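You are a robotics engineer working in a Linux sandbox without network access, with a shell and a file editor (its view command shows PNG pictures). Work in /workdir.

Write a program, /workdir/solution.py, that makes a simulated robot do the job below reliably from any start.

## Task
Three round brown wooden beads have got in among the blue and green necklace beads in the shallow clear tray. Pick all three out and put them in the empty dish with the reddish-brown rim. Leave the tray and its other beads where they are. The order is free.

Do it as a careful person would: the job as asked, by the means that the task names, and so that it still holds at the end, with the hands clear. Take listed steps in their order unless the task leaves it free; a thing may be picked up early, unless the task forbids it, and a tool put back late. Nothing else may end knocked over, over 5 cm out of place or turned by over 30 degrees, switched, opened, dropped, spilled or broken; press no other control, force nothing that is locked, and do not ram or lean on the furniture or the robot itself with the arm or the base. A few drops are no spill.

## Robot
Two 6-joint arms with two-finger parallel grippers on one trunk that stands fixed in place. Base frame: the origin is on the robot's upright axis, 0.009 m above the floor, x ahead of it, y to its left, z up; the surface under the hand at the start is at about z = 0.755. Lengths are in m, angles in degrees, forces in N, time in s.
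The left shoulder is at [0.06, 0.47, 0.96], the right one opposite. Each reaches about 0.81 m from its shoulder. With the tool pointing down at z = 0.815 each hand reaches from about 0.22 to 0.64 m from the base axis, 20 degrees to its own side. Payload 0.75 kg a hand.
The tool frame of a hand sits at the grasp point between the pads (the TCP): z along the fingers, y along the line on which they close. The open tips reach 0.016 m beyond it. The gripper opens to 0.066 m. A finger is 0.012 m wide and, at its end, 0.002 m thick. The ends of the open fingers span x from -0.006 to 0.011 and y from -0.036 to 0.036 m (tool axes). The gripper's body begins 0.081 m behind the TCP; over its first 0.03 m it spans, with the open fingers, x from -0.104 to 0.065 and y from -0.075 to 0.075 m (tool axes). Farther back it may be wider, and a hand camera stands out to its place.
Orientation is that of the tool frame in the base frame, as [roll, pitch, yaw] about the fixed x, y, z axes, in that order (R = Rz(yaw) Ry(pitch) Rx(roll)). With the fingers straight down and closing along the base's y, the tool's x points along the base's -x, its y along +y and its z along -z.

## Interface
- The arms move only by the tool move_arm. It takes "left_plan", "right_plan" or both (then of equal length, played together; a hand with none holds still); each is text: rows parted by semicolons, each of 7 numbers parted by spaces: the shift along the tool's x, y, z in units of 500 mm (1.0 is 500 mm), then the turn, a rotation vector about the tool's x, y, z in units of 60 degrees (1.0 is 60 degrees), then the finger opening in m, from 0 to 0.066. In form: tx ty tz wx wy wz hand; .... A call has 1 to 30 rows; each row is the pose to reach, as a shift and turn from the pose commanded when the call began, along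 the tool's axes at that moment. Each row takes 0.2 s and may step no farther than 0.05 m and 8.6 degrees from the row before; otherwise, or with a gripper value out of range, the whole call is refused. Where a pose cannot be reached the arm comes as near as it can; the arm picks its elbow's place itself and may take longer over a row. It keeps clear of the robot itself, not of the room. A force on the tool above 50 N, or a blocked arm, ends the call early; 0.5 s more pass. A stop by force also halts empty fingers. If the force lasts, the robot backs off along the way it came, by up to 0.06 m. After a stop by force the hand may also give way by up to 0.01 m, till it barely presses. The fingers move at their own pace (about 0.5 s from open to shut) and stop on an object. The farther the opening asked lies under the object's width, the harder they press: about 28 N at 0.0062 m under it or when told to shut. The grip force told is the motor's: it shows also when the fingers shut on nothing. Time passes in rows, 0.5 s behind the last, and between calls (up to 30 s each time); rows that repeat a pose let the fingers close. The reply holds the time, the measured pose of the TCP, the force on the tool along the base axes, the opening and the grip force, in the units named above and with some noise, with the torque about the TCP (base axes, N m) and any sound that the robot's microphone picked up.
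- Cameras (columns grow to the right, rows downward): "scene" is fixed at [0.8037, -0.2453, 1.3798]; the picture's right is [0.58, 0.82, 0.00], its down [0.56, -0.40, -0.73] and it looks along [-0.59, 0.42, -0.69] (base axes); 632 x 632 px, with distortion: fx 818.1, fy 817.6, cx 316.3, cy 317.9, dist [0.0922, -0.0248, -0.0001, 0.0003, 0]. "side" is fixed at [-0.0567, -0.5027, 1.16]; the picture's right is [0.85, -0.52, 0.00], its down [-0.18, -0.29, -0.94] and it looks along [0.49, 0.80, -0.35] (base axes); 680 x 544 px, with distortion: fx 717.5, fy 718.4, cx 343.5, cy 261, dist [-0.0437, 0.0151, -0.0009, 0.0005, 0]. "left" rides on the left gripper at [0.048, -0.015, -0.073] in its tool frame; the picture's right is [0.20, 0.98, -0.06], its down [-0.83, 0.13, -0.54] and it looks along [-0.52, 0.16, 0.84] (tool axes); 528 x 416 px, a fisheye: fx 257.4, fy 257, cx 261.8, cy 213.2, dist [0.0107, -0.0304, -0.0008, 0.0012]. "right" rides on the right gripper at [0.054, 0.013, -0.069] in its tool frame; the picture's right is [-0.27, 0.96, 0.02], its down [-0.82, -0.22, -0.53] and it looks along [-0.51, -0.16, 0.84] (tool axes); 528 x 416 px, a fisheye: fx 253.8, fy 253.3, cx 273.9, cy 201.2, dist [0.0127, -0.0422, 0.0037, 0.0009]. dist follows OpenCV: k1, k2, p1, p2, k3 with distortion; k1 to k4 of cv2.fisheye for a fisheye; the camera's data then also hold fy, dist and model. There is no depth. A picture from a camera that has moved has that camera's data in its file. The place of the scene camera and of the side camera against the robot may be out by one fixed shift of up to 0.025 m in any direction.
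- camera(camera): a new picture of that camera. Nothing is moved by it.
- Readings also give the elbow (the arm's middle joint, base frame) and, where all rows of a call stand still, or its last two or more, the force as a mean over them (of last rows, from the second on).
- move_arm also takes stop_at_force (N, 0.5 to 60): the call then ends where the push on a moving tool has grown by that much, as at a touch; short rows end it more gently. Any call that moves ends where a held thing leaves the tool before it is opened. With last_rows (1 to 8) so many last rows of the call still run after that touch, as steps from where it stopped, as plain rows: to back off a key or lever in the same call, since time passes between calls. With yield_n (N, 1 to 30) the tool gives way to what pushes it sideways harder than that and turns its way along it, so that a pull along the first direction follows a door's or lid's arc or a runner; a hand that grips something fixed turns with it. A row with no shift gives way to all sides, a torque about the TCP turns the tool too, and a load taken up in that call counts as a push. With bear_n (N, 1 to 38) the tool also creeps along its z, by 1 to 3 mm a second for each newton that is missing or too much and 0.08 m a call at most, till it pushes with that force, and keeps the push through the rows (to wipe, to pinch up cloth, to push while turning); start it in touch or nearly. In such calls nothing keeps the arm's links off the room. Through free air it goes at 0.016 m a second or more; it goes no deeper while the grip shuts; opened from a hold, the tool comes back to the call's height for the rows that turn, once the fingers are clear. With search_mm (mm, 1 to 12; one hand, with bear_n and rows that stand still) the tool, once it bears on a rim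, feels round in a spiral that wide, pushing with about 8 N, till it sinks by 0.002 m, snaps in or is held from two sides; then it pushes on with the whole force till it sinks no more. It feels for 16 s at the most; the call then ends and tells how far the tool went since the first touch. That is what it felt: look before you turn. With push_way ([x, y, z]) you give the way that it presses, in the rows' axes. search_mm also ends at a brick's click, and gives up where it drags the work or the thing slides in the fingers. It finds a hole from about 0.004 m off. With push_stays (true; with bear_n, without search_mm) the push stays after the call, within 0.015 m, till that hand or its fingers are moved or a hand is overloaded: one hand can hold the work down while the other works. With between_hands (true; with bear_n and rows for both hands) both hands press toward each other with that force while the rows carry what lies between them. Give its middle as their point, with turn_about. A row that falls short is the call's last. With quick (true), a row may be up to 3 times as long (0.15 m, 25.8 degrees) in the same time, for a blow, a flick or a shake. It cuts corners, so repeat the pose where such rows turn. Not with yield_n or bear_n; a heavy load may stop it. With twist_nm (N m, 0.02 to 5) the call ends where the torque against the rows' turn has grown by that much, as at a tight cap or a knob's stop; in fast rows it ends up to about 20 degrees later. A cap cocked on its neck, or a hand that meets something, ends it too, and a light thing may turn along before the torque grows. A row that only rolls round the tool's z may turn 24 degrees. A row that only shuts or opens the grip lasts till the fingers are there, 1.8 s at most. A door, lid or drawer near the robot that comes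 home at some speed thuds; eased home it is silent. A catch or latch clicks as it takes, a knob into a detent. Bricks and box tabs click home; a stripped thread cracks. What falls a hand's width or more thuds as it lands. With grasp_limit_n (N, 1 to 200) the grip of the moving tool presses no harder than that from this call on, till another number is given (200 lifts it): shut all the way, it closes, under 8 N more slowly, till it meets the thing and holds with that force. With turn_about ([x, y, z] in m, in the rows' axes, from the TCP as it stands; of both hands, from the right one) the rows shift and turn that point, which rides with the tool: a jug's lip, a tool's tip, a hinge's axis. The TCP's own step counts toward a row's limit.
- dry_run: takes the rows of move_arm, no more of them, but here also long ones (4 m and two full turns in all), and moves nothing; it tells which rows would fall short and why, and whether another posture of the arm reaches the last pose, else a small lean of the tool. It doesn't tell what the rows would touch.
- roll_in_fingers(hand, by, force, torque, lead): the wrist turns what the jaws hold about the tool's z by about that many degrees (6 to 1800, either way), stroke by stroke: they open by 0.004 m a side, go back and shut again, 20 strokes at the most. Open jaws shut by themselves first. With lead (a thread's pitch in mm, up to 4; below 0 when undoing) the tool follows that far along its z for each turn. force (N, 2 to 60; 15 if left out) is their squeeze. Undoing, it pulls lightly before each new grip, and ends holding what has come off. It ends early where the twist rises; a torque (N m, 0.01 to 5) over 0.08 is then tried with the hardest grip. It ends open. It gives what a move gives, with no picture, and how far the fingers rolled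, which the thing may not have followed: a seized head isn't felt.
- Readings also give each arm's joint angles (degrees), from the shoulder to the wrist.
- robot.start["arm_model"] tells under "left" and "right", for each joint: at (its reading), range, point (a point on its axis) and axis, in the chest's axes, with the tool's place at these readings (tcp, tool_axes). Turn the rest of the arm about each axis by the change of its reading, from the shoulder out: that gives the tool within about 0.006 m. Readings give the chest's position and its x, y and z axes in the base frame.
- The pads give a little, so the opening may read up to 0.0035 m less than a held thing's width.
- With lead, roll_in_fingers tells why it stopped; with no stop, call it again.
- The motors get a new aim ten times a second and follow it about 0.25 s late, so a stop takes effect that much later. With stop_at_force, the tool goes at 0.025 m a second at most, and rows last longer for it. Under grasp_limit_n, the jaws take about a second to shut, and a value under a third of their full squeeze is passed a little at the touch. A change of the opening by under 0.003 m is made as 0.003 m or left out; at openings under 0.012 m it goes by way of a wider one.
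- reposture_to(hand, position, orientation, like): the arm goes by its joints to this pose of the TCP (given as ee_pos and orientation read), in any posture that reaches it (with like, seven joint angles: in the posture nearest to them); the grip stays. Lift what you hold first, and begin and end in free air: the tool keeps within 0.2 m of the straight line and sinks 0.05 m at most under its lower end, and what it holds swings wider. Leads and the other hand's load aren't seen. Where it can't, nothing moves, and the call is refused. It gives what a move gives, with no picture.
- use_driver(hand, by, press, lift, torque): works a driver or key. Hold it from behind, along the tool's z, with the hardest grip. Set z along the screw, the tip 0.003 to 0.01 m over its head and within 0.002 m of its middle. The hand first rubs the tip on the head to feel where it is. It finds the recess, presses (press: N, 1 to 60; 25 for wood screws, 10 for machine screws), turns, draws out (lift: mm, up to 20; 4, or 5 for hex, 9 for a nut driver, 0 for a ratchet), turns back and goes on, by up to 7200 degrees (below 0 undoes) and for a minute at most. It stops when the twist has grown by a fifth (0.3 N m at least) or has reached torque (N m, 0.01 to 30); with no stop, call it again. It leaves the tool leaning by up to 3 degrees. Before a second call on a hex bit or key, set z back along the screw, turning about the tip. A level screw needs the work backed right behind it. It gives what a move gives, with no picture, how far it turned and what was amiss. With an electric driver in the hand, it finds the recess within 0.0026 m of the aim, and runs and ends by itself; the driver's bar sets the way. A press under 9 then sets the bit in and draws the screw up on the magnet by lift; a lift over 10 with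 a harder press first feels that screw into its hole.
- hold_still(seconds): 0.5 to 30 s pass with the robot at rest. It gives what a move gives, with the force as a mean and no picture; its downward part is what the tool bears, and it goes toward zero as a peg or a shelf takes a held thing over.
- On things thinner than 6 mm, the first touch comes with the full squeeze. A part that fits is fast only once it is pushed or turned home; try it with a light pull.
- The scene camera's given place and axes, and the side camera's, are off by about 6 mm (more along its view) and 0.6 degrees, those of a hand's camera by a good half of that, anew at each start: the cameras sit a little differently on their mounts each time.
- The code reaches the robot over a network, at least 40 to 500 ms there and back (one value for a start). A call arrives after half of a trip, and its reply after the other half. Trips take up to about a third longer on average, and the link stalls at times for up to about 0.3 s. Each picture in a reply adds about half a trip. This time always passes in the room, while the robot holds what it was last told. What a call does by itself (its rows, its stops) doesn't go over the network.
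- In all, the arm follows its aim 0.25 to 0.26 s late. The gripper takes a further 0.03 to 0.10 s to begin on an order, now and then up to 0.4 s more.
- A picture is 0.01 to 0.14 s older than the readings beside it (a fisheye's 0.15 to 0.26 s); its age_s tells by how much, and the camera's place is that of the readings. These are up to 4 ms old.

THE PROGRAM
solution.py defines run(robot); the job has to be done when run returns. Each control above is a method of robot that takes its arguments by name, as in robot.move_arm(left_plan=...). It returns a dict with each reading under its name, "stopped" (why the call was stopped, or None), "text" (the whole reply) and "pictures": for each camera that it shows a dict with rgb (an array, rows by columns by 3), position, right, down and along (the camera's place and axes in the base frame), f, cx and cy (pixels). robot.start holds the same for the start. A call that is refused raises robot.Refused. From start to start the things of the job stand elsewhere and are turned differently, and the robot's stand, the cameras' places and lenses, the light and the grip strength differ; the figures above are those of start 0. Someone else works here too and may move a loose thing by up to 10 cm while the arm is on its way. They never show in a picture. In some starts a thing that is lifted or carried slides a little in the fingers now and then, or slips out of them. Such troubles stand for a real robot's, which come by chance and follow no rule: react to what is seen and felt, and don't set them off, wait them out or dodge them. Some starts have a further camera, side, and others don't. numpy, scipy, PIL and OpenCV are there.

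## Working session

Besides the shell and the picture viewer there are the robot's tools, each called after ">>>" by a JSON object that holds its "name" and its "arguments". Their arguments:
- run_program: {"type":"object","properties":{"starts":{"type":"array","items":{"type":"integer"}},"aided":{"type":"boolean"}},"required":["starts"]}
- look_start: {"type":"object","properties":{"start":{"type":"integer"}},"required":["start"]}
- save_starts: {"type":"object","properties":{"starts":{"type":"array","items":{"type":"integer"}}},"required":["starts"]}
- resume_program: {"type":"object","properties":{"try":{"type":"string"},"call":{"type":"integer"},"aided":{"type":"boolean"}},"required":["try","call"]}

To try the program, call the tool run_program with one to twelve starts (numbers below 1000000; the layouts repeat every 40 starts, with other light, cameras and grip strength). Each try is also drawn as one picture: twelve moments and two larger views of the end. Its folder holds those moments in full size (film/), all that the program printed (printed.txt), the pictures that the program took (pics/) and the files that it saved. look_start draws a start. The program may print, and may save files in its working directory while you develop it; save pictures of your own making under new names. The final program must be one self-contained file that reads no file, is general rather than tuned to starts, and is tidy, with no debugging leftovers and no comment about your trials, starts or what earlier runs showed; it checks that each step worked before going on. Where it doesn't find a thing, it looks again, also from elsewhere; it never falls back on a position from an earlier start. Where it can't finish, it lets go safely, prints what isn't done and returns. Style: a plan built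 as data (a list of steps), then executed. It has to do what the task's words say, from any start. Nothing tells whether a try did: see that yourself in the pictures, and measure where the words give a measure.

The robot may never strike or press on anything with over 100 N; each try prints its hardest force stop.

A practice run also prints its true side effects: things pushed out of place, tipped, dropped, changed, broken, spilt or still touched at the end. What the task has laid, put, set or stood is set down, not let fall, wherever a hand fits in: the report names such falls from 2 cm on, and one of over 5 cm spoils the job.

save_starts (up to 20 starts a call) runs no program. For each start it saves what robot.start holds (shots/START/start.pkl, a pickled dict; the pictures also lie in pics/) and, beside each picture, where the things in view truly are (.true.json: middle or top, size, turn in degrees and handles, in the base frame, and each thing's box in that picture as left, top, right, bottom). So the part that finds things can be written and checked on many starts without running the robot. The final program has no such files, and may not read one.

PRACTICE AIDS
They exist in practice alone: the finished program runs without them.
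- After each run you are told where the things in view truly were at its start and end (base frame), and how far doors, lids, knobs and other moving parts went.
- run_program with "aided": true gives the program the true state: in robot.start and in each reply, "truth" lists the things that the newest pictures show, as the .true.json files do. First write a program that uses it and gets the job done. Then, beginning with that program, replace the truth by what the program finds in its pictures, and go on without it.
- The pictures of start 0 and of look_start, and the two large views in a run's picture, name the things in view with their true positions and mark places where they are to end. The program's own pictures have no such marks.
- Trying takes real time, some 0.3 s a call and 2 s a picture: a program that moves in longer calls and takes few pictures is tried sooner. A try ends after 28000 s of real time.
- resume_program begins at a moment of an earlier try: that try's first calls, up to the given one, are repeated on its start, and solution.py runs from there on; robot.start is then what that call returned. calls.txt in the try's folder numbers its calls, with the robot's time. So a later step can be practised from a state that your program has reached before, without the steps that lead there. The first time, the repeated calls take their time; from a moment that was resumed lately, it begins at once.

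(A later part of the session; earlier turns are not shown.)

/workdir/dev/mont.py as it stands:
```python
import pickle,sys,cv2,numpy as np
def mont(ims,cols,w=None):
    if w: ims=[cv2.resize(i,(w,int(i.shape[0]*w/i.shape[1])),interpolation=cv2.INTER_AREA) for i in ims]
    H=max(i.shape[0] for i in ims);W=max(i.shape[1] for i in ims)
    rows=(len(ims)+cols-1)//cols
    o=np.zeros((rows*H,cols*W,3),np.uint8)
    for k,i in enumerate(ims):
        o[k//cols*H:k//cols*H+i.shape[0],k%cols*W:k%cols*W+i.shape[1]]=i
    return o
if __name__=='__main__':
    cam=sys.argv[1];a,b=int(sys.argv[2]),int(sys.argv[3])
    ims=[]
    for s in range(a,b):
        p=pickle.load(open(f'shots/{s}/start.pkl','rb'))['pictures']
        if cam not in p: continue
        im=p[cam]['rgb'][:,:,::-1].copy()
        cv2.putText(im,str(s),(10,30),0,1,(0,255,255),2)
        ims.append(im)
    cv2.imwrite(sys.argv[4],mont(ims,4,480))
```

```bash
cd /workdir/dev; cat src/5_job.py src/9_dev.py
```

```text
# ---------------------------------------------------------------- the steps

class Job:
    """What is known so far."""

    def __init__(self, robot):
        self.robot = robot
        self.arms = [Arm(robot, hand) for hand in ("left", "right")]
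        self.arm = None  # the working one
        self.lookouts = chain([None], cycle(LOOKOUTS))
        self.group = None  # middle of the beads still to be moved
        self.beads = np.zeros((0, 3))
        self.width = BEAD_WIDTH
        self.tray = self.dish = self.grasp = None
        self.obstacles = []
        self.in_dish = []

    def holding(self):
        return self.arm is not None and self.arm.opening == 0 and self.arm.gap > self.width - 0.006

    def loose(self, place):
        return self.dish is None or apart(place, self.dish.middle) > self.dish.radius


def go_to_lookout(job, arm, lookout):
    """Take an arm high over its own side of the bench."""
    distance, inward = lookout
    height = arm.tool.place[2] if job.group is None else max(job.group[2] + 0.28, STAND_TOP + 0.08)
    if arm.pinch().place[2] < height - 0.08:
        reach, bearing, _ = arm.polar(arm.pinch().place)
        arm.go(arm.facing(arm.point(min(reach, 0.5), bearing, height)))
    arm.go(arm.facing(arm.point(distance, -inward * DEG * np.sign(arm.shoulder[1]), height)))


def locate(job):
    """Rough places of the loose beads and the dish, each time from another lookout."""
    lookout = next(job.lookouts)
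    if lookout is None:
        views = [View(picture) for picture in job.robot.start["pictures"].values()]
    else:
        for arm in sorted(job.arms, key=lambda arm: arm is not job.arm):
            go_to_lookout(job, arm, lookout)
        views = [arm.look() for arm in job.arms]
        views += [take_view(job.robot, name) for name in ("scene", "side") if name in job.robot.start["pictures"]]
    level = find_bead_group(views, [None] * len(views)) if job.group is None else job.group
    if level is None:
        raise Miss("no wooden beads in sight")
    rings = [find_ring(view, np.array([0.5, 0, level[2] + DISH_RIM]), 0.75, 0.002) for view in views]
    best = max(rings, key=lambda ring: ring.score + sum(
        other.score for other in rings if apart(ring.middle, other.middle) < 0.07))
    print("rings", [(r.middle, round(r.score, 2)) for r in rings])  # DEV
    if best.score < RING_SEEN:
        raise Miss("the dish is not in sight")
    group = find_bead_group(views, [ring if apart(ring.middle, best.middle) < 0.07 else best for ring in rings])
    job.group, job.dish = level if group is None else group, best
    print("group", group, "dish", best)  # DEV


def choose_arm(job):
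    """Work with the arm that needs to lean its tool least, and park the other."""
    def effort(arm):
        poses = arm.facing(job.group), arm.facing(job.dish.middle)
        if None in poses:
            return 10 + apart(job.group, arm.shoulder)
        leans = [arm.attitude(pose)[0] for pose in poses]
        return leans[0] ** 2 + 0.5 * leans[1] ** 2 + 0.1 * apart(job.group, arm.shoulder) - 0.2 * arm.calibrated

    if not job.holding():
        job.arm = min(job.arms, key=effort)
    print("arm", job.arm.hand, [round(effort(a), 2) for a in job.arms])  # DEV
    for arm in job.arms:
        if arm is not job.arm:
            go_to_lookout(job, arm, LOOKOUTS[0])


def find_group_nearby(job, standoff):
    """Point the hand camera at the loose beads, following them if they are not where they were."""
    for _ in range(3):
        job.arm.go(job.arm.facing(job.group, standoff))
        view = job.arm.look()
        group = find_bead_group([view], [job.dish])
        print("nearby", group)  # DEV
        if group is None:
            break
        job.group, moved = group, apart(group, job.group)
        if moved < 0.4 * standoff:
            return view
    raise Miss("the hand camera does not see the beads")


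def measure_beads(job, viewpoints, leeway):
    """Fix the loose beads' places from several viewpoints; gives the views."""
    arm, shots, sightings, places = job.arm, [], [], np.zeros((0, 3))
    for standoff, side, roll in viewpoints:
        pose = arm.facing(job.group, standoff, side * DEG, roll * DEG)
        if pose is None:
            continue
        arm.go(pose)
        view = arm.look()
        shots.append((view, arm.joints))
        found = [(place, disc) for place, disc in beads_in(view, job.group[2], job.width, 0.55)
                 if apart(place, job.group) < 0.1 and job.loose(place)]
        if not found:
            continue
        seen, discs = np.array([place for place, _ in found]), [disc for _, disc in found]
        numbers, shift = np.full(len(seen), -1), 0
        if len(places):
            rows, columns, shift = pair_up(seen, places)
            numbers[rows] = columns
        new = numbers < 0
        numbers[new] = len(places) + np.arange(new.sum())
        places = np.r_[places, seen[new] + shift]
        sightings.append(Sighting(arm.joints, numbers, np.array([disc.ray for disc in discs]) @ view.axes,
                                  np.array([disc.angle for disc in discs])))
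    print("sightings", [list(map(int, s.numbers)) for s in sightings])  # DEV
    if len(sightings) < 0.65 * len(viewpoints):
        raise Miss("the beads show in too few pictures")
    places, width, errors, scatter = fit_beads(arm, sightings, places, job.width, leeway)
    print("fit", places, "w %.2f" % (width * 1e3), errors[:6] / DEG, errors[6:] * 1e3, "scatter %.2f" % (scatter * 1e3))  # DEV
    places = places[np.bincount(np.concatenate([s.numbers for s in sightings])) > len(sightings) / 2]
    if scatter > 0.0012 or not 0 < len(places) <= BEAD_COUNT:
        raise Miss("the pictures of the beads do not agree")
    job.beads, job.group, job.width, arm.errors = places, places.mean(0), width, errors
    return [view.at(arm.camera(joints, errors)) for view, joints in shots]


def calibrate(job):
    """Find how the camera sits on the hand, and how far the joints' readings are out."""
    arm = job.arm
    arm.opening = OPEN
    views = [find_group_nearby(job, standoff) for standoff in (0.2, 0.13)]
    fits = [fit_fingers(view.at(arm.told_mount), arm.gap) for view in views]
    fits = [fit for fit in fits if fit is not None]
    print("finger fits", np.array(fits) * 1e3)  # DEV
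    if not fits:
        raise Miss("the fingertips do not show clearly")
    change = np.mean(fits, axis=0)
    arm.mount = Pose(arm.told_mount.place + change[:3], turn(change[3:]) @ arm.told_mount.axes)
    measure_beads(job, CALIBRATION_VIEWS, ARM_LEEWAY)
    arm.calibrated = True
    job.dish = job.dish._replace(middle=np.r_[job.dish.middle[:2], job.group[2] + DISH_RIM])


def sight_dish(job):
    """Update the dish from a new picture; gives the view and how far the dish was off."""
    view = job.arm.look()
    ring = find_ring(view, job.dish.middle, 0.14, 0.0015)
    print("ring", ring)  # DEV
    if ring.score < RING_SEEN:
        raise Miss("the hand camera does not see the dish")
    ring = find_ring(view, ring.middle, 0.01, 0.0005, (ring.radius - 0.0015, ring.radius + 0.0015))
    job.dish, off = ring, apart(ring.middle, job.dish.middle)
    return view, off


def beads_in_dish(job, view):
    height = job.dish.middle[2] - DISH_DEPTH + job.width / 2
    return [place for place, _ in beads_in(view, height, job.width, 0.5) if not job.loose(place)]


def inspect_dish(job):
    """Fix the dish's rim from two sides and count the beads in it."""
    arm = job.arm
    for _ in range(3):
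        views, rings = [], []
        for roll in sorted((-45 * DEG, 45 * DEG), key=lambda roll: abs(roll - arm.attitude(arm.pinch())[2])):
            arm.go(arm.facing(job.dish.middle, 0.09, roll=roll))
            views.append(sight_dish(job)[0])
            rings.append(job.dish)
        middle, scatter = crossing([view.place for view in views], [ring.middle for ring in rings])
        print("dish", middle, "scatter %.2f" % (scatter * 1e3))  # DEV
        if scatter < 0.002 and abs(middle[2] - job.group[2] - DISH_RIM) < 0.025:
            scale = length(middle - views[-1].place) / length(job.dish.middle - views[-1].place)
            job.dish = job.dish._replace(middle=middle, radius=job.dish.radius * scale)
            job.in_dish = max((beads_in_dish(job, view) for view in views), key=len)
            print("in dish", job.dish, job.in_dish)  # DEV
            return
    raise Miss("the pictures of the dish do not agree")


def survey(job):
    """Measure the loose beads and what stands around them."""
    job.arm.opening = OPEN
    find_group_nearby(job, 0.11)
    views = measure_beads(job, SURVEY_VIEWS, 0)
    tray = find_tray(views, job.group + TRAY_RIM * UP, job.width)
    if tray.score > TRAY_SEEN or job.tray is None:
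        job.tray = tray
    job.obstacles = [wall_balls(np.r_[tray_rim(job.tray), dish_rim(job.dish)]),
                     find_small_beads(views, job.group - job.width / 2 * UP)]
    print("tray score %.2f" % tray.score, "small", len(job.obstacles[1]))  # DEV
    job.views = views  # DEV


def choose_grasp(job):
    """Take the bead that is easiest to get at."""
    grasps = [best_grasp(job.arm, bead, job.width,
                         [*job.obstacles, balls(np.delete(job.beads, i, 0), job.width / 2)])
              for i, bead in enumerate(job.beads)]
    job.grasp = min(filter(None, grasps), key=lambda grasp: grasp.cost, default=None)
    if job.grasp is None:
        raise Miss("no bead is within reach")
    dev_grasp(job, grasps)  # DEV


def sight_bead(job, bead):
    """The bead's place, corrected across the line of sight by a new picture."""
    view = job.arm.look()
    places = [view.place + disc.ray * length(bead - view.place)
              for _, disc in beads_in(view, bead[2], job.width, 0.35)]
    place = min(places, key=lambda place: length(place - bead), default=None)
    if place is None or length(place - bead) > 0.003:
        raise Miss("the bead is no longer where it was")
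    print("    sight", np.round((place - bead) * 1e3, 1), end=" ")  # DEV
    return place


def close_in(job):
    """Bring the open fingers around the bead, lining up anew at each stage."""
    arm, (_, bead, axes, offset, opening) = job.arm, job.grasp
    arm.opening = opening
    arm.go(Pose(bead - axes @ (offset + RUN_UP * UP), axes))
    bead = sight_bead(job, bead)
    for standoff, tolerance in APPROACH:
        for _ in range(6):
            arm.nudge(Pose(bead - axes @ (offset + standoff * UP), axes), tolerance)
            bead = sight_bead(job, bead)
            miss = (bead - arm.pinch().place) @ axes - offset - standoff * UP
            print("standoff", standoff, "miss", np.round(miss * 1e3, 1), "att", np.round(turn_vector(arm.pinch().axes.T @ axes) / DEG, 1), np.sign(arm.slack).astype(int))  # DEV
            if (np.abs(miss) < tolerance).all():
                break
        else:
            raise Miss("the fingers do not settle on the bead")


def grip(job):
    job.arm.set_fingers(0)
    print("gap %.1f" % (job.arm.gap * 1e3))  # DEV
    if not job.holding() or job.arm.gap > job.width + 0.002:
        job.arm.set_fingers(job.grasp.opening)
        raise Miss("the fingers did not close on the bead alone")


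def check_held(job):
    print("held %.1f" % (job.arm.gap * 1e3), end=" ")  # DEV
    if not job.holding():
        raise Miss("the bead slipped out")


def lift(job):
    job.arm.shift(0.02 * UP, pace=0.006)
    roll = job.arm.attitude(job.arm.pinch())[2]
    job.arm.go(job.arm.facing(job.grasp.bead + CARRY_HEIGHT * UP, roll=roll), pace=0.008)
    check_held(job)


def carry(job):
    """Take the bead, low over the bench, to above a free spot in the dish."""
    arm = job.arm
    for _ in range(4):
        over_dish = job.dish.middle + (CARRY_HEIGHT - DISH_RIM) * UP
        pose = arm.facing(over_dish)
        if pose is not None:
            spot = free_spot(job.dish, job.in_dish, job.width, pose.axes)
            pose = arm.facing(np.r_[spot[:2], over_dish[2]])
        arm.go(pose, pace=0.016)
        check_held(job)
        view, off = sight_dish(job)
        if off < 0.004:
            return
        job.in_dish = beads_in_dish(job, view)
    raise Miss("the dish does not stay in place")


def lower(job):
    """Go down in small steps until the dish's floor stops the bead, then ease off."""
    arm = job.arm
    spot = np.r_[arm.pinch().place[:2], job.dish.middle[2] - DISH_DEPTH + job.width / 2]
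    axes = (arm.facing(spot - 0.008 * UP) or arm.pinch()).axes
    arm.go(Pose(spot + 0.011 * UP, axes), pace=0.007)
    stalls, easy_aim = 0, arm.aim
    while stalls < 2:
        height = arm.pinch().place[2]
        if height < spot[2] - 0.012:
            raise Miss("the dish's floor is not where it should be")
        arm.nudge(Pose(arm.pinch().place - 0.0025 * UP, arm.pinch().axes), 0.001)
        check_held(job)
        if height - arm.pinch().place[2] < 0.0011:
            stalls += 1
        else:
            stalls, easy_aim = 0, arm.aim
        print("  lower %.1f" % ((arm.pinch().place[2] - spot[2]) * 1e3))  # DEV
    arm.follow([easy_aim])


def let_go(job):
    job.arm.set_fingers(job.width + RELEASE)
    back_off(job)


def back_off(job):
    """Draw the fingers out of the tray or the dish, and open them fully if they are empty."""
    arm = job.arm
    if arm is None:
        return
    place, axes = arm.pinch()
    rise = job.group[2] + CARRY_HEIGHT + 0.015 * (not job.holding()) - place[2]
    if rise > 0.005:
        arm.shift(axes[:, 2] * rise / axes[2, 2], pace=0.01)
    if not job.holding():
        arm.opening = OPEN


def confirm(job, count):
    inspect_dish(job)
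    if len(job.in_dish) < count:
        raise Miss(f"the dish shows {len(job.in_dish)} wooden beads instead of {count}")


def withdraw(job):
    """Leave the hand open and clear; a bead still held goes back to where it lay."""
    if job.holding():
        for height in (CARRY_HEIGHT, 0.01, 0):
            job.arm.go(Pose(job.grasp.bead + height * UP, job.grasp.axes), pace=0.01)
        let_go(job)
    if job.arm is not None:
        back_off(job)
        go_to_lookout(job, job.arm, LOOKOUTS[0])


# ---------------------------------------------------------------- the plan

# A step is skipped unless it is needed. When it misses, the plan goes back to the step named in retry.
Step = namedtuple("Step", "name action needed retry")


def build_plan():
    def unfinished(job):
        return len(job.in_dish) < BEAD_COUNT

    def bead_steps(count):
        def to_place(job):
            return len(job.in_dish) < count

        def to_fetch(job):
            return to_place(job) and not job.holding()

        return [Step("survey", survey, to_fetch, "locate"),
                Step("choose a grasp", choose_grasp, to_fetch, "locate"),
                Step("close in", close_in, to_fetch, "survey"),
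                Step("grip", grip, to_fetch, "survey"),
                Step("lift", lift, lambda job: to_place(job) and is_low(job), "survey"),
                Step("carry", carry, to_place, "locate"),
                Step("lower", lower, to_place, "inspect the dish"),
                Step("let go", let_go, to_place, "inspect the dish"),
                Step("confirm", partial(confirm, count=count), to_place, "inspect the dish")]

    def is_low(job):
        return job.arm.pinch().place[2] < job.grasp.bead[2] + 0.015

    plan = [Step("locate", locate, unfinished, "locate"),
            Step("choose the arm", choose_arm, unfinished, "locate"),
            Step("calibrate", calibrate, lambda job: not job.arm.calibrated, "locate"),
            Step("inspect the dish", inspect_dish, unfinished, "locate")]
    for count in range(1, BEAD_COUNT + 1):
        plan += bead_steps(count)
    return plan


def attempt(name, action, job):
    print("==", name)  # DEV
    try:
        action(job)
    except Miss as miss:
        print(f"{name}: {miss}")
        dev_miss(name, miss)  # DEV
        return False
    return True


def execute(plan, job):
    index = misses = 0
    while index < len(plan) and misses < MOST_MISSES:
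        step = plan[index]
        if not step.needed(job) or attempt(step.name, step.action, job):
            index += 1
        else:
            misses += 1
            attempt("back off", back_off, job)
            index = max(i for i in range(index + 1) if plan[i].name == step.retry)


def run(robot):
    job = Job(robot)
    execute(build_plan(), job)
    if not any(attempt("withdraw", withdraw, job) for _ in range(3)):
        print("Not done: the hand could not be taken clear.")
    if len(job.in_dish) < BEAD_COUNT:
        print(f"Not done: {BEAD_COUNT - len(job.in_dish)} of the wooden beads are not in the dish.")
    else:
        print("Done: all three wooden beads lie in the dish.")


# ---------------------------------------------------------------- DEV
import pickle, time, traceback
np.set_printoptions(precision=4, suppress=True, linewidth=220)
DEV = dict(n=0, misses=[])


def dev_miss(name, miss):
    DEV["misses"].append(f"{name}: {str(miss)[:90]}")


def dev_grasp(job, grasps):
    g = job.grasp
    for x in grasps:
        if x: print("grasp cost %.2f" % x.cost, job.arm.attitude(Pose(x.bead, x.axes)) / DEG, x.offset * 1e3, "open %.1f" % (x.opening * 1e3))
    p = (g.bead - g.axes @ g.offset)[None]
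    others = balls([b for b in job.beads if length(b - g.bead) > 1e-6], job.width / 2)
    print("room", [round(float(finger_room(p, g.axes[None], (job.width, g.opening), o)[0]) * 1e3, 1) for o in [*job.obstacles, others]])
    cell, span, ims = 0.0004, 0.085, []
    mid = job.group + TRAY_RIM * UP
    def px(q): return tuple(int(round(v)) for v in (np.asarray(q)[:2] - mid[:2] + span) / cell)
    for v in job.views:
        im = np.clip(sample(v.rgb, v.map_pixels(mid, span, cell)) * 200, 0, 255).astype(np.uint8)[:, :, ::-1].copy()
        for c in job.tray.corners: cv2.circle(im, px(c), 3, (0, 0, 255), 1)
        for c in tray_rim(job.tray)[::5]: cv2.circle(im, px(c), 1, (0, 0, 255), -1)
        for b in job.obstacles[1]:
            cv2.circle(im, px(v.on_level(unit(b[:3] - v.place), mid[2])), int(b[3] / cell), (255, 0, 255), 1)
        for s in (-1, 1):
            a, b = [p[0] + g.axes @ (np.array([x, s * g.opening / 2, TIP_Z]) - PINCH) for x in TIP_X]
            cv2.line(im, px(a), px(b), (0, 160, 0), 2)
        ims.append(im[::-1])
    DEV["n"] += 1
    cv2.imwrite(f"survey{DEV['n']}.jpg", np.hstack(ims))


class Recorder:
    def __init__(self, robot):
        self.robot, self.start, self.Refused, self.log = robot, robot.start, robot.Refused, [("start", None, robot.start)]
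        self.time = 0

    def move_arm(self, **kw):
        r = self.robot.move_arm(**kw)
        self.log.append(("move", kw, r))
        self.time = r["time_s"]
        extra = [l for l in r["text"].split("\n") if not l.startswith(("time_s", "left", "right", "chest"))]
        if extra or r["stopped"]:
            print("!! call", len(self.log) - 1, r["stopped"], extra)
            DEV["misses"].append(f"call {len(self.log) - 1}: {str(extra)[:150]}")
        return r

    def camera(self, **kw):
        r = self.robot.camera(**kw)
        self.log.append(("cam", kw, r))
        return r


real_run = run


def run(robot):
    rec = Recorder(robot)
    try:
        real_run(rec)
    except Exception:
        traceback.print_exc()
        print(traceback.format_exc())
    pickle.dump(rec.log, open("log.pkl", "wb"))
    print("SUMMARY calls", len(rec.log), "time", rec.time, "cpu %.0f" % time.process_time(), DEV["misses"])
```

```bash
cd /workdir; ls runs; cat runs/*start9/printed.txt | cut -c1-220 | head -230
```

```text
003_start0
004_start0
004_start31
004_start5
005_start17
005_start26
005_start3
005_start37
006_start0
007_start21
007_start32
007_start7
007_start9
== locate
rings [(array([ 0.422, -0.078,  0.911]), 0.47), (array([ 0.418, -0.05 ,  0.911]), 0.35), (array([0.9  , 0.296, 0.911]), 0.23), (array([ 0.424, -0.048,  0.911]), 0.55)]
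group [0.6902 0.1601 0.896 ] dish Ring(middle=array([ 0.424, -0.048,  0.911]), radius=np.float64(0.058399999999999994), score=0.5507079362869263)
== choose the arm
arm left [np.float64(0.46), np.float64(10.89)]
== calibrate
nearby [0.6915 0.1751 0.896 ]
nearby [0.6918 0.1775 0.896 ]
finger fits [[-2.7033 -2.3001 -1.8647 -5.376   3.0187  0.2735]
 [-2.7277 -2.1517 -1.8755 -4.3104  3.503   1.2536]]
sightings [[0, 1, 2], [0, 2, 1], [0, 1, 2], [0, 1, 2], [0, 1, 2], [0, 1, 2]]
fit [[0.6881 0.1917 0.836 ]
 [0.7118 0.2046 0.8362]
 [0.7061 0.1538 0.835 ]] w 18.65 [-0.0008  4.0864 -0.2609 -1.3347  0.255   1.1413] [-1.6699  0.8603  0.5645] scatter 0.68
== inspect the dish
ring Ring(middle=array([ 0.4255, -0.0345,  0.8508]), radius=np.float64(0.05749999999999997), score=0.5717371702194214)
ring Ring(middle=array([ 0.427 , -0.032 ,  0.8508]), radius=np.float64(0.058399999999999966), score=0.6052843928337097)
dish [ 0.4241 -0.0316  0.858 ] scatter 0.12
in dish Ring(middle=array([ 0.4241, -0.0316,  0.858 ]), radius=np.float64(0.05579096346166429), score=0.7366811633110046) []
== survey
nearby [0.6967 0.1852 0.844 ]
sightings [[0, 1, 2], [0, 2, 1], [0, 2, 1]]
fit [[0.6885 0.1912 0.8354]
 [0.7077 0.153  0.8339]
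 [0.7126 0.2044 0.8348]] w 18.99 [-0.0008  4.0864 -0.2609 -1.3347  0.255   1.1413] [-1.6699  0.8603  0.5645] scatter 0.86
tray score 0.49 small 17
== choose a grasp
grasp cost 1.02 [28.  0. 20.] [2. 0. 0.] open 24.6
grasp cost 1.28 [36. -6. 50.] [2. 0. 0.] open 24.6
grasp cost 3.16 [ 32. -12.  40.] [2. 0. 0.] open 22.4
room [2.8, 1.0, 1.8]
== close in
    sight [ 0.1  1.1 -0.4]     sight [-0.7 -0.6 -0.5] standoff 0.03 miss [ 2.4 -2.2  1.2] att [0.4 0.5 0.2] [-1  1 -1 -1 -1  1]
    sight [0.2 0.1 0.1] standoff 0.015 miss [-0.4  0.9 -0.4] att [-0.1  0.4 -0. ] [-1  1 -1  1 -1 -1]
    sight [ 0.  -0.   0.1] standoff 0.007 miss [1.5 0.4 0.9] att [-0.1  0.6 -0. ] [-1  1 -1  1 -1 -1]
    sight [-0.2 -0.2 -0.2] standoff 0.0 miss [ 0.5  0.1 -0.4] att [-0.1  0.5 -0.1] [-1  1 -1  1 -1 -1]
== grip
gap 19.1
== lift
held 19.1 == carry
held 18.6 ring Ring(middle=array([ 0.4241, -0.0316,  0.858 ]), radius=np.float64(0.054799999999999974), score=0.5513690114021301)
== lower
held 18.6   lower -4.4
held 18.3   lower 0.6
held 18.3   lower -4.3
held 18.3   lower -5.3
held 18.3   lower -5.3
== let go
== confirm
ring Ring(middle=array([ 0.4256, -0.0331,  0.858 ]), radius=np.float64(0.05569999999999997), score=0.5342907309532166)
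ring Ring(middle=array([ 0.4256, -0.0346,  0.858 ]), radius=np.float64(0.05569999999999997), score=0.601581335067749)
dish [ 0.4261 -0.0344  0.8557] scatter 0.03
in dish Ring(middle=array([ 0.4261, -0.0344,  0.8557]), radius=np.float64(0.056469734855036015), score=0.7253653407096863) [array([ 0.427 , -0.0436,  0.8442])]
== survey
nearby [0.6987 0.1828 0.848 ]
sightings [[0, 1], [1, 0], [1, 0]]
fit [[0.7067 0.1533 0.8337]
 [0.7125 0.2046 0.8349]] w 18.79 [-0.0008  4.0864 -0.2609 -1.3347  0.255   1.1413] [-1.6699  0.8603  0.5645] scatter 0.40
tray score 0.49 small 16
== choose a grasp
grasp cost 1.09 [ 36. -12.  50.] [2. 0. 0.] open 24.4
grasp cost 0.64 [32. -6. 40.] [2. 0. 0.] open 26.8
room [2.2, 9.0, 1000.0]
== close in
    sight [-0.7  0.1 -0.9]     sight [ 0.8 -0.1  1. ] standoff 0.03 miss [ 5.  -4.3  5.1] att [ 0.8  1.5 -0.2] [-1  1 -1  1 -1 -1]
    sight [ 0.1  0.2 -0.1] standoff 0.03 miss [-1.2  1.1  0.7] att [-0.9  0.1  0. ] [-1  1 -1  1  1  1]
    sight [ 0.2  0.4 -0.2] standoff 0.015 miss [-0.8 -0.4 -0.6] att [ 0.3 -0.4 -0.2] [ 1  1 -1 -1  1  1]
    sight [-0.1 -0.  -0.1] standoff 0.007 miss [ 0.2 -0.4 -0.3] att [ 0.3 -0.4 -0.2] [ 1  1 -1 -1  1  1]
    sight [-0.2 -0.1 -0.2] standoff 0.0 miss [ 0.8 -0.6  1.4] att [ 0.4 -0.  -0. ] [ 1  1 -1 -1  1  1]
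    sight [-0.   0.1 -0.1] standoff 0.0 miss [-1.   0.1 -1.8] att [ 0.3 -0.3  0. ] [ 1  1 -1 -1  1  1]
    sight [-0.2 -0.4  0.1] standoff 0.0 miss [0.3 1.2 0.3] att [-0.3 -0.2 -0.1] [ 1  1 -1 -1  1  1]
== grip
gap 19.1
== lift
held 19.1 == carry
!! call 86 stopped in row 18 (left hand): the held thing left the tool; the commanded pose is now the measured one ['stopped in row 18 (left hand): the held thing left the tool; the commanded pose is now the measured one
carry: the arm stopped: stopped in row 18 (left hand): the held thing left the tool; the commanded pose is now the measured one
== back off
== locate
rings [(array([0.894 , 0.334 , 0.8493]), 0.18), (array([ 0.446 , -0.004 ,  0.8493]), 0.23), (array([ 0.392 , -0.166 ,  0.8493]), 0.33), (array([0.408 , 0.032 , 0.8493]), 0.33)]
group [0.4906 0.0021 0.912 ] dish Ring(middle=array([0.408 , 0.032 , 0.8493]), radius=np.float64(0.06319999999999999), score=0.32511067390441895)
== choose the arm
arm left [np.float64(-0.06), np.float64(0.17)]
== inspect the dish
ring Ring(middle=array([ 0.4275, -0.0385,  0.8493]), radius=np.float64(0.058399999999999966), score=0.4881579577922821)
ring Ring(middle=array([ 0.4285, -0.035 ,  0.8493]), radius=np.float64(0.058399999999999966), score=0.6361966729164124)
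dish [ 0.4257 -0.0341  0.8557] scatter 0.30
ring Ring(middle=array([ 0.429 , -0.035 ,  0.8493]), radius=np.float64(0.058399999999999966), score=0.6471619606018066)
ring Ring(middle=array([ 0.427 , -0.038 ,  0.8493]), radius=np.float64(0.058399999999999966), score=0.5667909383773804)
dish [ 0.4256 -0.0343  0.8562] scatter 0.27
ring Ring(middle=array([ 0.427 , -0.038 ,  0.8493]), radius=np.float64(0.058399999999999966), score=0.580115020275116)
ring Ring(middle=array([ 0.4285, -0.035 ,  0.8493]), radius=np.float64(0.058399999999999966), score=0.6540355682373047)
dish [ 0.4257 -0.0343  0.8564] scatter 0.20
inspect the dish: the pictures of the dish do not agree
== back off
== locate
rings [(array([0.92 , 0.156, 0.927]), 0.19), (array([ 0.418, -0.074,  0.927]), 0.3), (array([ 0.43 , -0.058,  0.927]), 0.47), (array([ 0.43 , -0.074,  0.927]), 0.45)]
group [0.5136 0.0337 0.916 ] dish Ring(middle=array([ 0.43 , -0.058,  0.927]), radius=np.float64(0.05959999999999999), score=0.4709921181201935)
== choose the arm
arm left [np.float64(0.0), np.float64(0.31)]
== inspect the dish
ring Ring(middle=array([ 0.406 , -0.0325,  0.927 ]), radius=np.float64(0.044), score=0.1437898874282837)
inspect the dish: the hand camera does not see the dish
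== back off
== locate
rings [(array([0.884, 0.154, 0.931]), 0.21), (array([ 0.842, -0.062,  0.931]), 0.17), (array([ 0.432, -0.052,  0.931]), 0.47), (array([ 0.43 , -0.078,  0.931]), 0.45)]
group [0.7106 0.1217 0.908 ] dish Ring(middle=array([ 0.432, -0.052,  0.931]), radius=np.float64(0.058399999999999994), score=0.4735158681869507)
== choose the arm
arm left [np.float64(0.52), np.float64(10.88)]
== inspect the dish
ring Ring(middle=array([ 0.4125, -0.0175,  0.931 ]), radius=np.float64(0.044), score=0.14340589940547943)
inspect the dish: the hand camera does not see the dish
== back off
== locate
rings [(array([0.958, 0.272, 0.923]), 0.23), (array([ 0.424, -0.078,  0.923]), 0.32), (array([ 0.428, -0.064,  0.923]), 0.51), (array([ 0.428, -0.066,  0.923]), 0.48)]
group [0.5165 0.0337 0.908 ] dish Ring(middle=array([ 0.428, -0.064,  0.923]), radius=np.float64(0.05959999999999999), score=0.5119960308074951)
== choose the arm
arm left [np.float64(0.0), np.float64(0.31)]
== inspect the dish
ring Ring(middle=array([ 0.416 , -0.0205,  0.923 ]), radius=np.float64(0.044), score=0.1484546959400177)
inspect the dish: the hand camera does not see the dish
== back off
== locate
rings [(array([0.4  , 0.03 , 0.923]), 0.19), (array([ 0.41 , -0.092,  0.923]), 0.25), (array([ 0.428, -0.064,  0.923]), 0.48), (array([ 0.428, -0.066,  0.923]), 0.41)]
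group [0.5105 0.0316 0.904 ] dish Ring(middle=array([ 0.428, -0.064,  0.923]), radius=np.float64(0.05959999999999999), score=0.4835146367549896)
== choose the arm
arm left [np.float64(-0.02), np.float64(0.27)]
== inspect the dish
ring Ring(middle=array([ 0.4115, -0.022 ,  0.923 ]), radius=np.float64(0.044), score=0.15260829031467438)
inspect the dish: the hand camera does not see the dish
== back off
== locate
rings [(array([0.936, 0.154, 0.919]), 0.2), (array([ 0.42 , -0.07 ,  0.919]), 0.27), (array([ 0.426, -0.07 ,  0.919]), 0.47), (array([ 0.428, -0.062,  0.919]), 0.46)]
group [0.5129 0.0334 0.916 ] dish Ring(middle=array([ 0.426, -0.07 ,  0.919]), radius=np.float64(0.05959999999999999), score=0.4690499007701874)
== choose the arm
arm left [np.float64(0.01), np.float64(0.31)]
== inspect the dish
ring Ring(middle=array([ 0.417 , -0.0205,  0.919 ]), radius=np.float64(0.044), score=0.15243776142597198)
inspect the dish: the hand camera does not see the dish
== back off
== locate
rings [(array([0.884, 0.154, 0.931]), 0.21), (array([ 0.85 , -0.056,  0.931]), 0.15), (array([ 0.432, -0.052,  0.931]), 0.47), (array([ 0.43 , -0.078,  0.931]), 0.45)]
group [0.7111 0.1225 0.908 ] dish Ring(middle=array([ 0.432, -0.052,  0.931]), radius=np.float64(0.058399999999999994), score=0.4738389849662781)
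== choose the arm
arm left [np.float64(0.52), np.float64(10.88)]
== inspect the dish
ring Ring(middle=array([ 0.414, -0.016,  0.931]), radius=np.float64(0.044), score=0.14597953855991364)
inspect the dish: the hand camera does not see the dish
== back off
== locate
rings [(array([0.958, 0.274, 0.923]), 0.22), (array([ 0.426, -0.078,  0.923]), 0.29), (array([ 0.428, -0.064,  0.923]), 0.51), (array([ 0.428, -0.066,  0.923]), 0.48)]
group [0.5169 0.0345 0.908 ] dish Ring(middle=array([ 0.428, -0.064,  0.923]), radius=np.float64(0.05959999999999999), score=0.5068913102149963)
== choose the arm
arm left [np.float64(0.0), np.float64(0.31)]
== inspect the dish
ring Ring(middle=array([ 0.416, -0.019,  0.923]), radius=np.float64(0.044), score=0.14688070118427277)
inspect the dish: the hand camera does not see the dish
== back off
== locate
rings [(array([0.4  , 0.032, 0.923]), 0.2), (array([ 0.41 , -0.092,  0.923]), 0.22), (array([ 0.428, -0.064,  0.923]), 0.48), (array([ 0.428, -0.066,  0.923]), 0.41)]
group [0.5105 0.0331 0.9   ] dish Ring(middle=array([ 0.428, -0.064,  0.923]), radius=np.float64(0.05959999999999999), score=0.48402640223503113)
== choose the arm
arm left [np.float64(-0.02), np.float64(0.27)]
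== inspect the dish
ring Ring(middle=array([ 0.413, -0.022,  0.923]), radius=np.float64(0.044), score=0.1460622400045395)
inspect the dish: the hand camera does not see the dish
== back off
== locate
rings [(array([0.942, 0.154, 0.915]), 0.2), (array([ 0.422, -0.068,  0.915]), 0.33), (array([ 0.424, -0.076,  0.915]), 0.48), (array([ 0.426, -0.056,  0.915]), 0.49)]
group [0.5135 0.0337 0.916 ] dish Ring(middle=array([ 0.426, -0.056,  0.915]), radius=np.float64(0.058399999999999994), score=0.49151286482810974)
== choose the arm
arm left [np.float64(-0.01), np.float64(0.31)]
== inspect the dish
ring Ring(middle=array([ 0.4185, -0.0185,  0.915 ]), radius=np.float64(0.044), score=0.19033920764923096)
inspect the dish: the hand camera does not see the dish
== back off
== locate
rings [(array([0.88 , 0.156, 0.931]), 0.17), (array([ 0.878, -0.034,  0.931]), 0.15), (array([ 0.432, -0.052,  0.931]), 0.47), (array([ 0.43 , -0.078,  0.931]), 0.45)]
group [0.5209 0.0454 0.908 ] dish Ring(middle=array([ 0.432, -0.052,  0.931]), radius=np.float64(0.058399999999999994), score=0.47314873337745667)
== choose the arm
arm left [np.float64(-0.02), np.float64(0.38)]
== inspect the dish
ring Ring(middle=array([ 0.4125, -0.0175,  0.931 ]), radius=np.float64(0.044), score=0.13935549557209015)
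inspect the dish: the hand camera does not see the dish
== back off
== locate
rings [(array([0.96 , 0.274, 0.923]), 0.2), (array([ 0.426, -0.078,  0.923]), 0.27), (array([ 0.428, -0.064,  0.923]), 0.51), (array([ 0.428, -0.066,  0.923]), 0.48)]
group [0.5168 0.0339 0.908 ] dish Ring(middle=array([ 0.428, -0.064,  0.923]), radius=np.float64(0.05959999999999999), score=0.507057785987854)
== choose the arm
arm left [np.float64(0.0), np.float64(0.31)]
== inspect the dish
ring Ring(middle=array([ 0.416 , -0.0205,  0.923 ]), radius=np.float64(0.044), score=0.15301474928855896)
inspect the dish: the hand camera does not see the dish
== back off
== locate
rings [(array([0.4  , 0.03 , 0.923]), 0.19), (array([ 0.408, -0.096,  0.923]), 0.23), (array([ 0.428, -0.064,  0.923]), 0.48), (array([ 0.428, -0.066,  0.923]), 0.41)]
group [0.5106 0.0336 0.9   ] dish Ring(middle=array([ 0.428, -0.064,  0.923]), radius=np.float64(0.05959999999999999), score=0.4828532636165619)
== choose the arm
arm left [np.float64(-0.02), np.float64(0.27)]
== inspect the dish
ring Ring(middle=array([ 0.413, -0.022,  0.923]), radius=np.float64(0.044), score=0.1450759768486023)
inspect the dish: the hand camera does not see the dish
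== back off
== locate
rings [(array([0.942, 0.154, 0.915]), 0.21), (array([ 0.424, -0.068,  0.915]), 0.31), (array([ 0.424, -0.076,  0.915]), 0.49), (array([ 0.426, -0.056,  0.915]), 0.49)]
group [0.513  0.0328 0.916 ] dish Ring(middle=array([ 0.426, -0.056,  0.915]), radius=np.float64(0.058399999999999994), score=0.4926854074001312)
== choose the arm
arm left [np.float64(-0.01), np.float64(0.31)]
== inspect the dish
ring Ring(middle=array([ 0.405, -0.032,  0.915]), radius=np.float64(0.044), score=0.22552354633808136)
inspect the dish: the hand camera does not see the dish
== back off
== locate
rings [(array([0.882, 0.154, 0.931]), 0.21), (array([ 0.87 , -0.04 ,  0.931]), 0.15), (array([ 0.432, -0.052,  0.931]), 0.48), (array([ 0.43 , -0.078,  0.931]), 0.45)]
group [0.7107 0.1217 0.908 ] dish Ring(middle=array([ 0.432, -0.052,  0.931]), radius=np.float64(0.058399999999999994), score=0.47688132524490356)
== choose the arm
arm left [np.float64(0.52), np.float64(10.88)]
== inspect the dish
ring Ring(middle=array([ 0.414, -0.016,  0.931]), radius=np.float64(0.044), score=0.1344391405582428)
inspect the dish: the hand camera does not see the dish
== back off
== withdraw
Not done: 2 of the wooden beads are not in the dish.
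SUMMARY calls 262 time 530.8 cpu 48 ["call 86: ['stopped in row 18 (left hand): the held thing left the tool; the commanded pose is now the measured one']", 'carry: the arm stopped: stopped in row 18 (left hand): the hel
```

```bash
cd /workdir/dev; ls; cat show.py jl.py; cat t_j3.py
```

```text
D.npy
a.png
b.png
beads.py
build.py
id2_body.py
id_body.py
jl.py
kin.py
m_left.png
m_right.png
m_scene.png
m_scene2.png
m_scene3.png
m_side.png
mont.py
plot.py
show.py
sol.py
src
t_cal.py
t_coarse.py
t_discs.py
t_finger.py
t_hand.py
t_j2.py
t_j3.py
t_j4.py
t_j5.py
t_reach.py
t_start.py
t_tall.py
t_v2.py
trays.png
truth.py
view.py
import pickle,sys
from sol import *
from mont import mont
run=sys.argv[1]; lo,hi=int(sys.argv[2]),int(sys.argv[3]); crop=len(sys.argv)>4
L=pickle.load(open(f'/workdir/runs/{run}/log.pkl','rb')); ims=[]
for i,(k,kw,r) in enumerate(L):
    if k=='cam' and lo<=i<=hi:
        p=r['pictures'][kw['camera']]; v=View(p); im=p['rgb'][:,:,::-1].copy(); z=2 if crop else 1
        im=cv2.resize(im,None,fx=z,fy=z,interpolation=cv2.INTER_CUBIC)
        for d in find_discs(v,.35):
            a=unit(np.cross(d.ray,UP));b=np.cross(d.ray,a)
            for q in v.pixels(d.ray+np.tan(d.angle)*circle(24)@np.array([a,b])): cv2.circle(im,tuple(np.int32(np.round(((q+.5)*z-.5)*8)).tolist()),6,(0,255,0) if d.support>.55 else (0,0,255),-1,cv2.LINE_AA,3)
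        if crop and kw['camera'] in('left','right'): im=im[200:600,330:730].copy()
        cv2.putText(im,str(i),(5,20),0,.6,(0,0,255),2); ims.append(im)
cv2.imwrite('/workdir/dev/a.png',mont(ims,4,None if crop else 440))
import pickle,types,sys
from sol import *
def joint_log(run):
    L=pickle.load(open(f'/workdir/runs/{run}/log.pkl','rb')); st=L[0][2]
    arms={h:Arm(types.SimpleNamespace(start=st),h) for h in ('left','right')}
    out=[]
    for i,(k,kw,r) in enumerate(L):
        if k=='move':
            h='left' if 'left_plan' in kw else 'right'; a=arms[h]
            rows=np.array([[float(v) for v in x.split()] for x in kw[h+'_plan'].split(';')]); o=a.forward(a.aim); aims=[]
            for row in rows:
                a.aim=a.inverse(Pose(o.place+o.axes@row[:3]*.5,o.axes@turn(row[3:6]*60*DEG)),a.aim); aims.append(a.aim)
            q=a.inverse(Pose(np.array(r[h+'_ee_pos']),Rotation.from_euler('xyz',r[h+'_orientation'],degrees=True).as_matrix()),np.radians(r[h+'_joint angles'])[JOINTS])
            out.append(dict(i=i,h=h,aims=np.array(aims),aim=a.aim,q=q,qc=None,gap=rows[-1,6],t=r['time_s'],f=np.array(r.get(h+'_mean force',r[h+'_contact_force'])),tq=np.array(r[h+'_ft_torque']),arm=a))
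            if r['stopped']: a.aim=q
        elif k=='cam' and out and kw['camera']==out[-1]['h']:
            a=arms[kw['camera']]; v=View(r['pictures'][kw['camera']]); ax=v.axes@a.told_mount.axes.T
            out[-1]['qc']=a.inverse(Pose(v.place-ax@a.told_mount.place,ax),out[-1]['q'])
    return out
if __name__=='__main__':
    np.set_printoptions(formatter={'float':lambda v:'%6.2f'%v},linewidth=250)
    o=joint_log(sys.argv[1]); lo,hi=int(sys.argv[2]),int(sys.argv[3])
    for p,c in zip(o,o[1:]):
        if not lo<=c['i']<=hi or p['h']!=c['h']: continue
        q0=p['q'] if p['qc'] is None else p['qc']; q1=c['q'] if c['qc'] is None else c['qc']
        print('%3d'%c['i'],'daim',(c['aim']-p['aim'])[:5]/DEG,'dq',(q1-q0)[:5]/DEG,'lead',(c['aim']-q1)/DEG,'creep',(q1-c['q'])[:5]/DEG)
from jl import *
np.set_printoptions(formatter={'float':lambda v:'%6.1f'%v},linewidth=250)
o=joint_log(sys.argv[1])
for p,c in zip(o,o[1:]):
    if c['gap']>0: continue
    a=c['arm']
    print('%3d'%c['i'],'t%.0f n%2d'%(c['t'],len(c['aims'])),'pos',a.forward(c['q']).place*1e3,'dq',(c['q']-p['q'])[:5]/DEG,'lead',(c['aim']-c['q'])[1:5]/DEG,'F',c['f'])
    if len(c['aims'])>14: print('      aim z',np.array([a.forward(x).place[2] for x in c['aims']][::2])*1e3)
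```

View /workdir/start0/pics/000_scene.png

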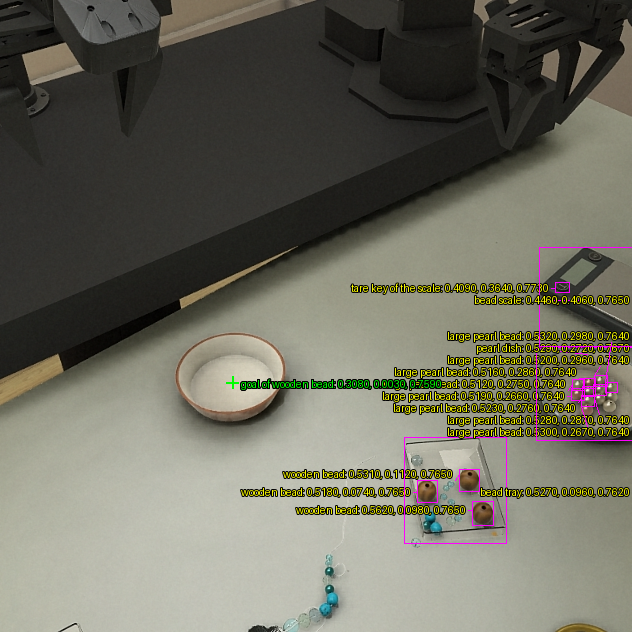

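```bash
cd /workdir; cat runs/007_start7/printed.txt | cut -c1-170 | grep -v "^ring\|^ \[" | head -150; ls runs/007_start7; ls runs/007_start7/film
```

```text
== locate
group [0.7376 0.2752 0.832 ] dish Ring(middle=array([0.486, 0.06 , 0.847]), radius=np.float64(0.057199999999999994), score=0.6204317212104797)
== choose the arm
arm left [np.float64(0.38), np.float64(11.01)]
== calibrate
nearby [0.7312 0.2738 0.832 ]
nearby [0.7311 0.2724 0.828 ]
finger fits [[-0.2161 -0.2159  1.8116  2.0603 -3.6676 -3.0616]
sightings [[0, 1, 2], [0, 1, 2], [0, 1, 2], [0, 1, 2], [0, 1, 2], [1, 0, 2]]
fit [[0.7224 0.2539 0.8056]
== inspect the dish
dish [0.4769 0.0664 0.8199] scatter 0.19
in dish Ring(middle=array([0.4769, 0.0664, 0.8199]), radius=np.float64(0.05655868154683016), score=0.9856189489364624) []
== survey
nearby [0.7258 0.2692 0.816 ]
sightings [[0, 1, 2], [0, 1, 2], [1, 0, 2]]
fit [[0.7224 0.2537 0.8051]
tray score 0.62 small 17
== choose a grasp
grasp cost 1.82 [ 28.   6. -30.] [2. 0. 0.] open 24.6
grasp cost 1.26 [ 24.  -6. -10.] [2. 0. 0.] open 24.6
grasp cost 1.13 [ 40.   6. -10.] [0. 0. 0.] open 27.0
room [1.9, 0.8, 1000.0]
== close in
    sight [-0.1 -0.  -0.1]     sight [-0.5  0.1 -0.9] standoff 0.03 miss [-0.   0.2  0.8] att [ 0.7 -0.2  0.3] [-1  1 -1 -1  1  1]
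    sight [-0.1  0.  -0.3] standoff 0.015 miss [-0.3 -0.1 -1.1] att [-0.4  0.   0.1] [-1  1 -1  1  1 -1]
    sight [-0.1  0.2 -0.4] standoff 0.007 miss [-0.2 -0.4  0.1] att [-0.4  0.2 -0.1] [-1  1 -1  1  1 -1]
close in: the bead is no longer where it was
== back off
== survey
nearby [0.7262 0.2688 0.816 ]
sightings [[0, 1, 2], [0, 1, 2], [1, 0, 2]]
fit [[0.7225 0.2537 0.8047]
tray score 0.63 small 18
== choose a grasp
grasp cost 1.95 [28. -6. 10.] [2. 0. 0.] open 24.6
grasp cost 1.44 [ 24.  -6. -10.] [2. 0. 0.] open 24.6
grasp cost 0.99 [ 40.   6. -10.] [0. 0. 0.] open 27.0
room [1.9, 1.2, 1000.0]
== close in
    sight [0.1 0.  0.2]     sight [-0.4  0.2 -0.8] standoff 0.03 miss [0.5 1.7 2.3] att [ 0.6 -0.1 -0.1] [ 1  1 -1 -1  1  1]
    sight [-0.3 -0.  -0.7] standoff 0.015 miss [ 0.3 -0.8  0.1] att [-0.1  0.   0.2] [-1  1 -1  1  1 -1]
close in: the bead is no longer where it was
== back off
== survey
nearby [0.7258 0.269  0.816 ]
sightings [[0, 1, 2], [0, 1, 2], [1, 0, 2]]
fit [[0.7228 0.2537 0.8051]
tray score 0.62 small 17
== choose a grasp
grasp cost 1.66 [28. -6. 10.] [2. 0. 0.] open 24.5
grasp cost 1.16 [ 24.  -6. -10.] [2. 0. 0.] open 22.3
grasp cost 0.91 [ 40.   6. -10.] [0. 0. 0.] open 26.9
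room [2.1, 1.3, 1000.0]
== close in
    sight [-0.   0.2 -0.1]     sight [-0.5  0.  -0.9] standoff 0.03 miss [3.9 0.  2.7] att [0.2 1.4 0. ] [ 1  1 -1 -1 -1  1]
    sight [-0.1  0.1 -0.1] standoff 0.03 miss [ 0.3 -0.  -0.8] att [0.3 1.  0.1] [ 1  1 -1 -1 -1  1]
    sight [-0.1 -0.2 -0.3] standoff 0.015 miss [-2.4  1.4 -0.2] att [-0.1 -0.6 -0.1] [-1  1 -1  1  1 -1]
    sight [-1.   0.8 -2.5] standoff 0.015 miss [ 0.2  0.3 -2. ] att [-0.2 -0.3 -0.1] [-1  1 -1  1  1 -1]
    sight [ 0.9 -0.8  2.3] standoff 0.007 miss [ 0.  -0.7  2. ] att [-0.4 -0.  -0. ] [-1  1 -1  1  1 -1]
close in: the bead is no longer where it was
== back off
== survey
nearby [0.7253 0.2694 0.816 ]
sightings [[0, 1, 2], [0, 1, 2], [1, 0, 2]]
fit [[0.7223 0.2539 0.8052]
tray score 0.59 small 15
== choose a grasp
grasp cost 1.26 [28. -6. 10.] [2. 0. 0.] open 24.5
grasp cost 1.29 [ 24.  12. -20.] [2. 0. 0.] open 26.9
grasp cost 0.94 [ 40.   6. -10.] [0. 0. 0.] open 26.9
room [1.8, 1.4, 1000.0]
== close in
    sight [0.1 0.6 0.1]     sight [-0.5 -0.4 -1.1] standoff 0.03 miss [-1.7 -0.5 -2.6] att [ 0.6 -0.2 -0. ] [ 1  1 -1 -1  1 -1]
    sight [-0.1  0.1 -0.2] standoff 0.015 miss [-1.   2.2  0.9] att [-0.1 -0.2  0.2] [-1  1 -1  1  1 -1]
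    sight [ 0.  -0.1  0.1] standoff 0.015 miss [-0.   0.6  0.7] att [ 0.1 -0.1  0.1] [-1  1 -1  1  1 -1]
close in: the bead is no longer where it was
== back off
== survey
nearby [0.7256 0.2692 0.816 ]
sightings [[0, 1, 2], [0, 1, 2], [1, 0, 2]]
fit [[0.7222 0.2538 0.8055]
tray score 0.62 small 17
== choose a grasp
grasp cost 1.60 [28. -6. 10.] [2. 0. 0.] open 24.5
grasp cost 1.20 [ 24.  -6. -10.] [2. 0. 0.] open 22.3
grasp cost 0.93 [ 40.   6. -10.] [0. 0. 0.] open 26.9
room [1.9, 1.3, 1000.0]
== close in
    sight [-0.2  0.  -0.4]     sight [-0.2  0.2 -0.5] standoff 0.03 miss [0.2 2.7 1.6] att [-0.1  0.6  0.1] [ 1  1 -1 -1 -1  1]
    sight [-0.2  0.  -0.4] standoff 0.015 miss [ 0.7 -0.8 -0.4] att [-0.   0.1  0.2] [-1  1 -1  1  1 -1]
close in: the bead is no longer where it was
== back off
== survey
nearby [0.7245 0.2696 0.816 ]
sightings [[0, 1, 2], [0, 1, 2], [1, 0, 2]]
fit [[0.7234 0.2532 0.8044]
survey: the pictures of the beads do not agree
== back off
== locate
group [0.7297 0.2734 0.828 ] dish Ring(middle=array([0.492, 0.074, 0.831]), radius=np.float64(0.058399999999999994), score=0.6247613430023193)
== choose the arm
arm left [np.float64(0.14), np.float64(11.0)]
== inspect the dish
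dish [0.4769 0.0662 0.8191] scatter 0.10
in dish Ring(middle=array([0.4769, 0.0662, 0.8191]), radius=np.float64(0.05684968732549693), score=0.9676142334938049) []
== survey
nearby [0.7256 0.2697 0.816 ]
sightings [[0, 1, 2], [0, 1, 2], [1, 0, 2]]
fit [[0.7222 0.2539 0.8054]
tray score 0.61 small 17
== choose a grasp
grasp cost 1.42 [28. -6. 10.] [2. 0. 0.] open 24.5
grasp cost 1.25 [ 24.  12. -20.] [2. 0. 0.] open 26.9
grasp cost 0.82 [ 40.   6. -10.] [0. 0. 0.] open 26.9
room [1.8, 1.8, 1000.0]
== close in
    sight [-0.3  0.3 -0.6]     sight [-0.3 -0.2 -0.5] standoff 0.03 miss [2.4 1.6 0.2] att [-0.2  1.  -0.2] [-1  1 -1 -1 -1 -1]
    sight [-0.3  0.2 -0.8] standoff 0.015 miss [-1.8 -2.  -1.2] att [ 0.7 -0.2 -0. ] [-1  1 -1 -1  1 -1]
    sight [ 0.2 -0.3  0.5] standoff 0.015 miss [ 0.6 -0.7  0.5] att [ 0.2 -0.2  0.3] [-1  1 -1  1  1 -1]
    sight [-0.2  0.3 -0.5] standoff 0.007 miss [-0.7  1.6  1.2] att [-0.3 -0.1  0. ] [-1  1 -1  1  1 -1]
close in: the bead is no longer where it was
== back off
== survey
nearby [0.7252 0.2694 0.816 ]
sightings [[0, 1, 2], [1, 0, 2], [1, 0, 2]]
fit [[0.7225 0.2537 0.8055]
tray score 0.57 small 18
== choose a grasp
grasp cost 1.20 [ 28.   6. -30.] [2. 0. 0.] open 24.4
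grasp cost 1.19 [ 24.  -6. -10.] [2. 0. 0.] open 22.2
grasp cost 0.85 [ 40.   6. -10.] [0. 0. 0.] open 26.8
room [1.9, 1.6, 1000.0]
== close in
    sight [0.1 0.5 0.1]     sight [-0.5 -0.2 -1. ] standoff 0.03 miss [-0.8 -0.2  0. ] att [-0.1  1.2  0.1] [ 1  1 -1 -1 -1  1]
    sight [-0.2  0.2 -0.6] standoff 0.015 miss [-2.7 -1.8 -0.5] att [ 1.4 -0.2 -0.1] [ 1  1 -1 -1  1 -1]
    sight [ 0.1 -0.2  0.2] standoff 0.015 miss [ 0.2  1.8 -1.3] att [-0.3 -0.3  0.4] [-1  1 -1  1  1 -1]
    sight [-0.1  0.4 -0.2] standoff 0.015 miss [-1.9  0.6 -2.8] att [-0.1 -0.4  0.1] [-1  1 -1  1  1 -1]
    sight [ 0.  -0.3  0.1] standoff 0.015 miss [ 1.3 -0.9  1.3] att [ 0.3 -0.8 -0.3] [-1  1 -1  1  1 -1]
    sight [0. 0. 0.] standoff 0.015 miss [0.9 0.5 1.3] att [-0.1 -1.   0.1] [-1  1 -1  1  1 -1]
close in: the bead is no longer where it was
== back off
== survey
nearby [0.7254 0.2693 0.816 ]
sightings [[0, 1, 2], [0, 1, 2], [1, 0, 2]]
fit [[0.7221 0.254  0.8054]
tray score 0.61 small 18
== choose a grasp
grasp cost 1.35 [ 28.  12. -30.] [2. 0. 0.] open 24.5
grasp cost 1.13 [ 24.  -6. -10.] [2. 0. 0.] open 22.3
calls.txt
film
film.png
log.pkl
pics
printed.txt
solution.py
survey1.jpg
survey10.jpg
survey11.jpg
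survey2.jpg
survey3.jpg
survey4.jpg
survey5.jpg
survey6.jpg
survey7.jpg
survey8.jpg
survey9.jpg
00_0s.png
01_26s.png
02_54s.png
03_88s.png
04_117s.png
05_147s.png
06_186s.png
07_231s.png
08_292s.png
09_382s.png
10_478s.png
11_583s.png
```

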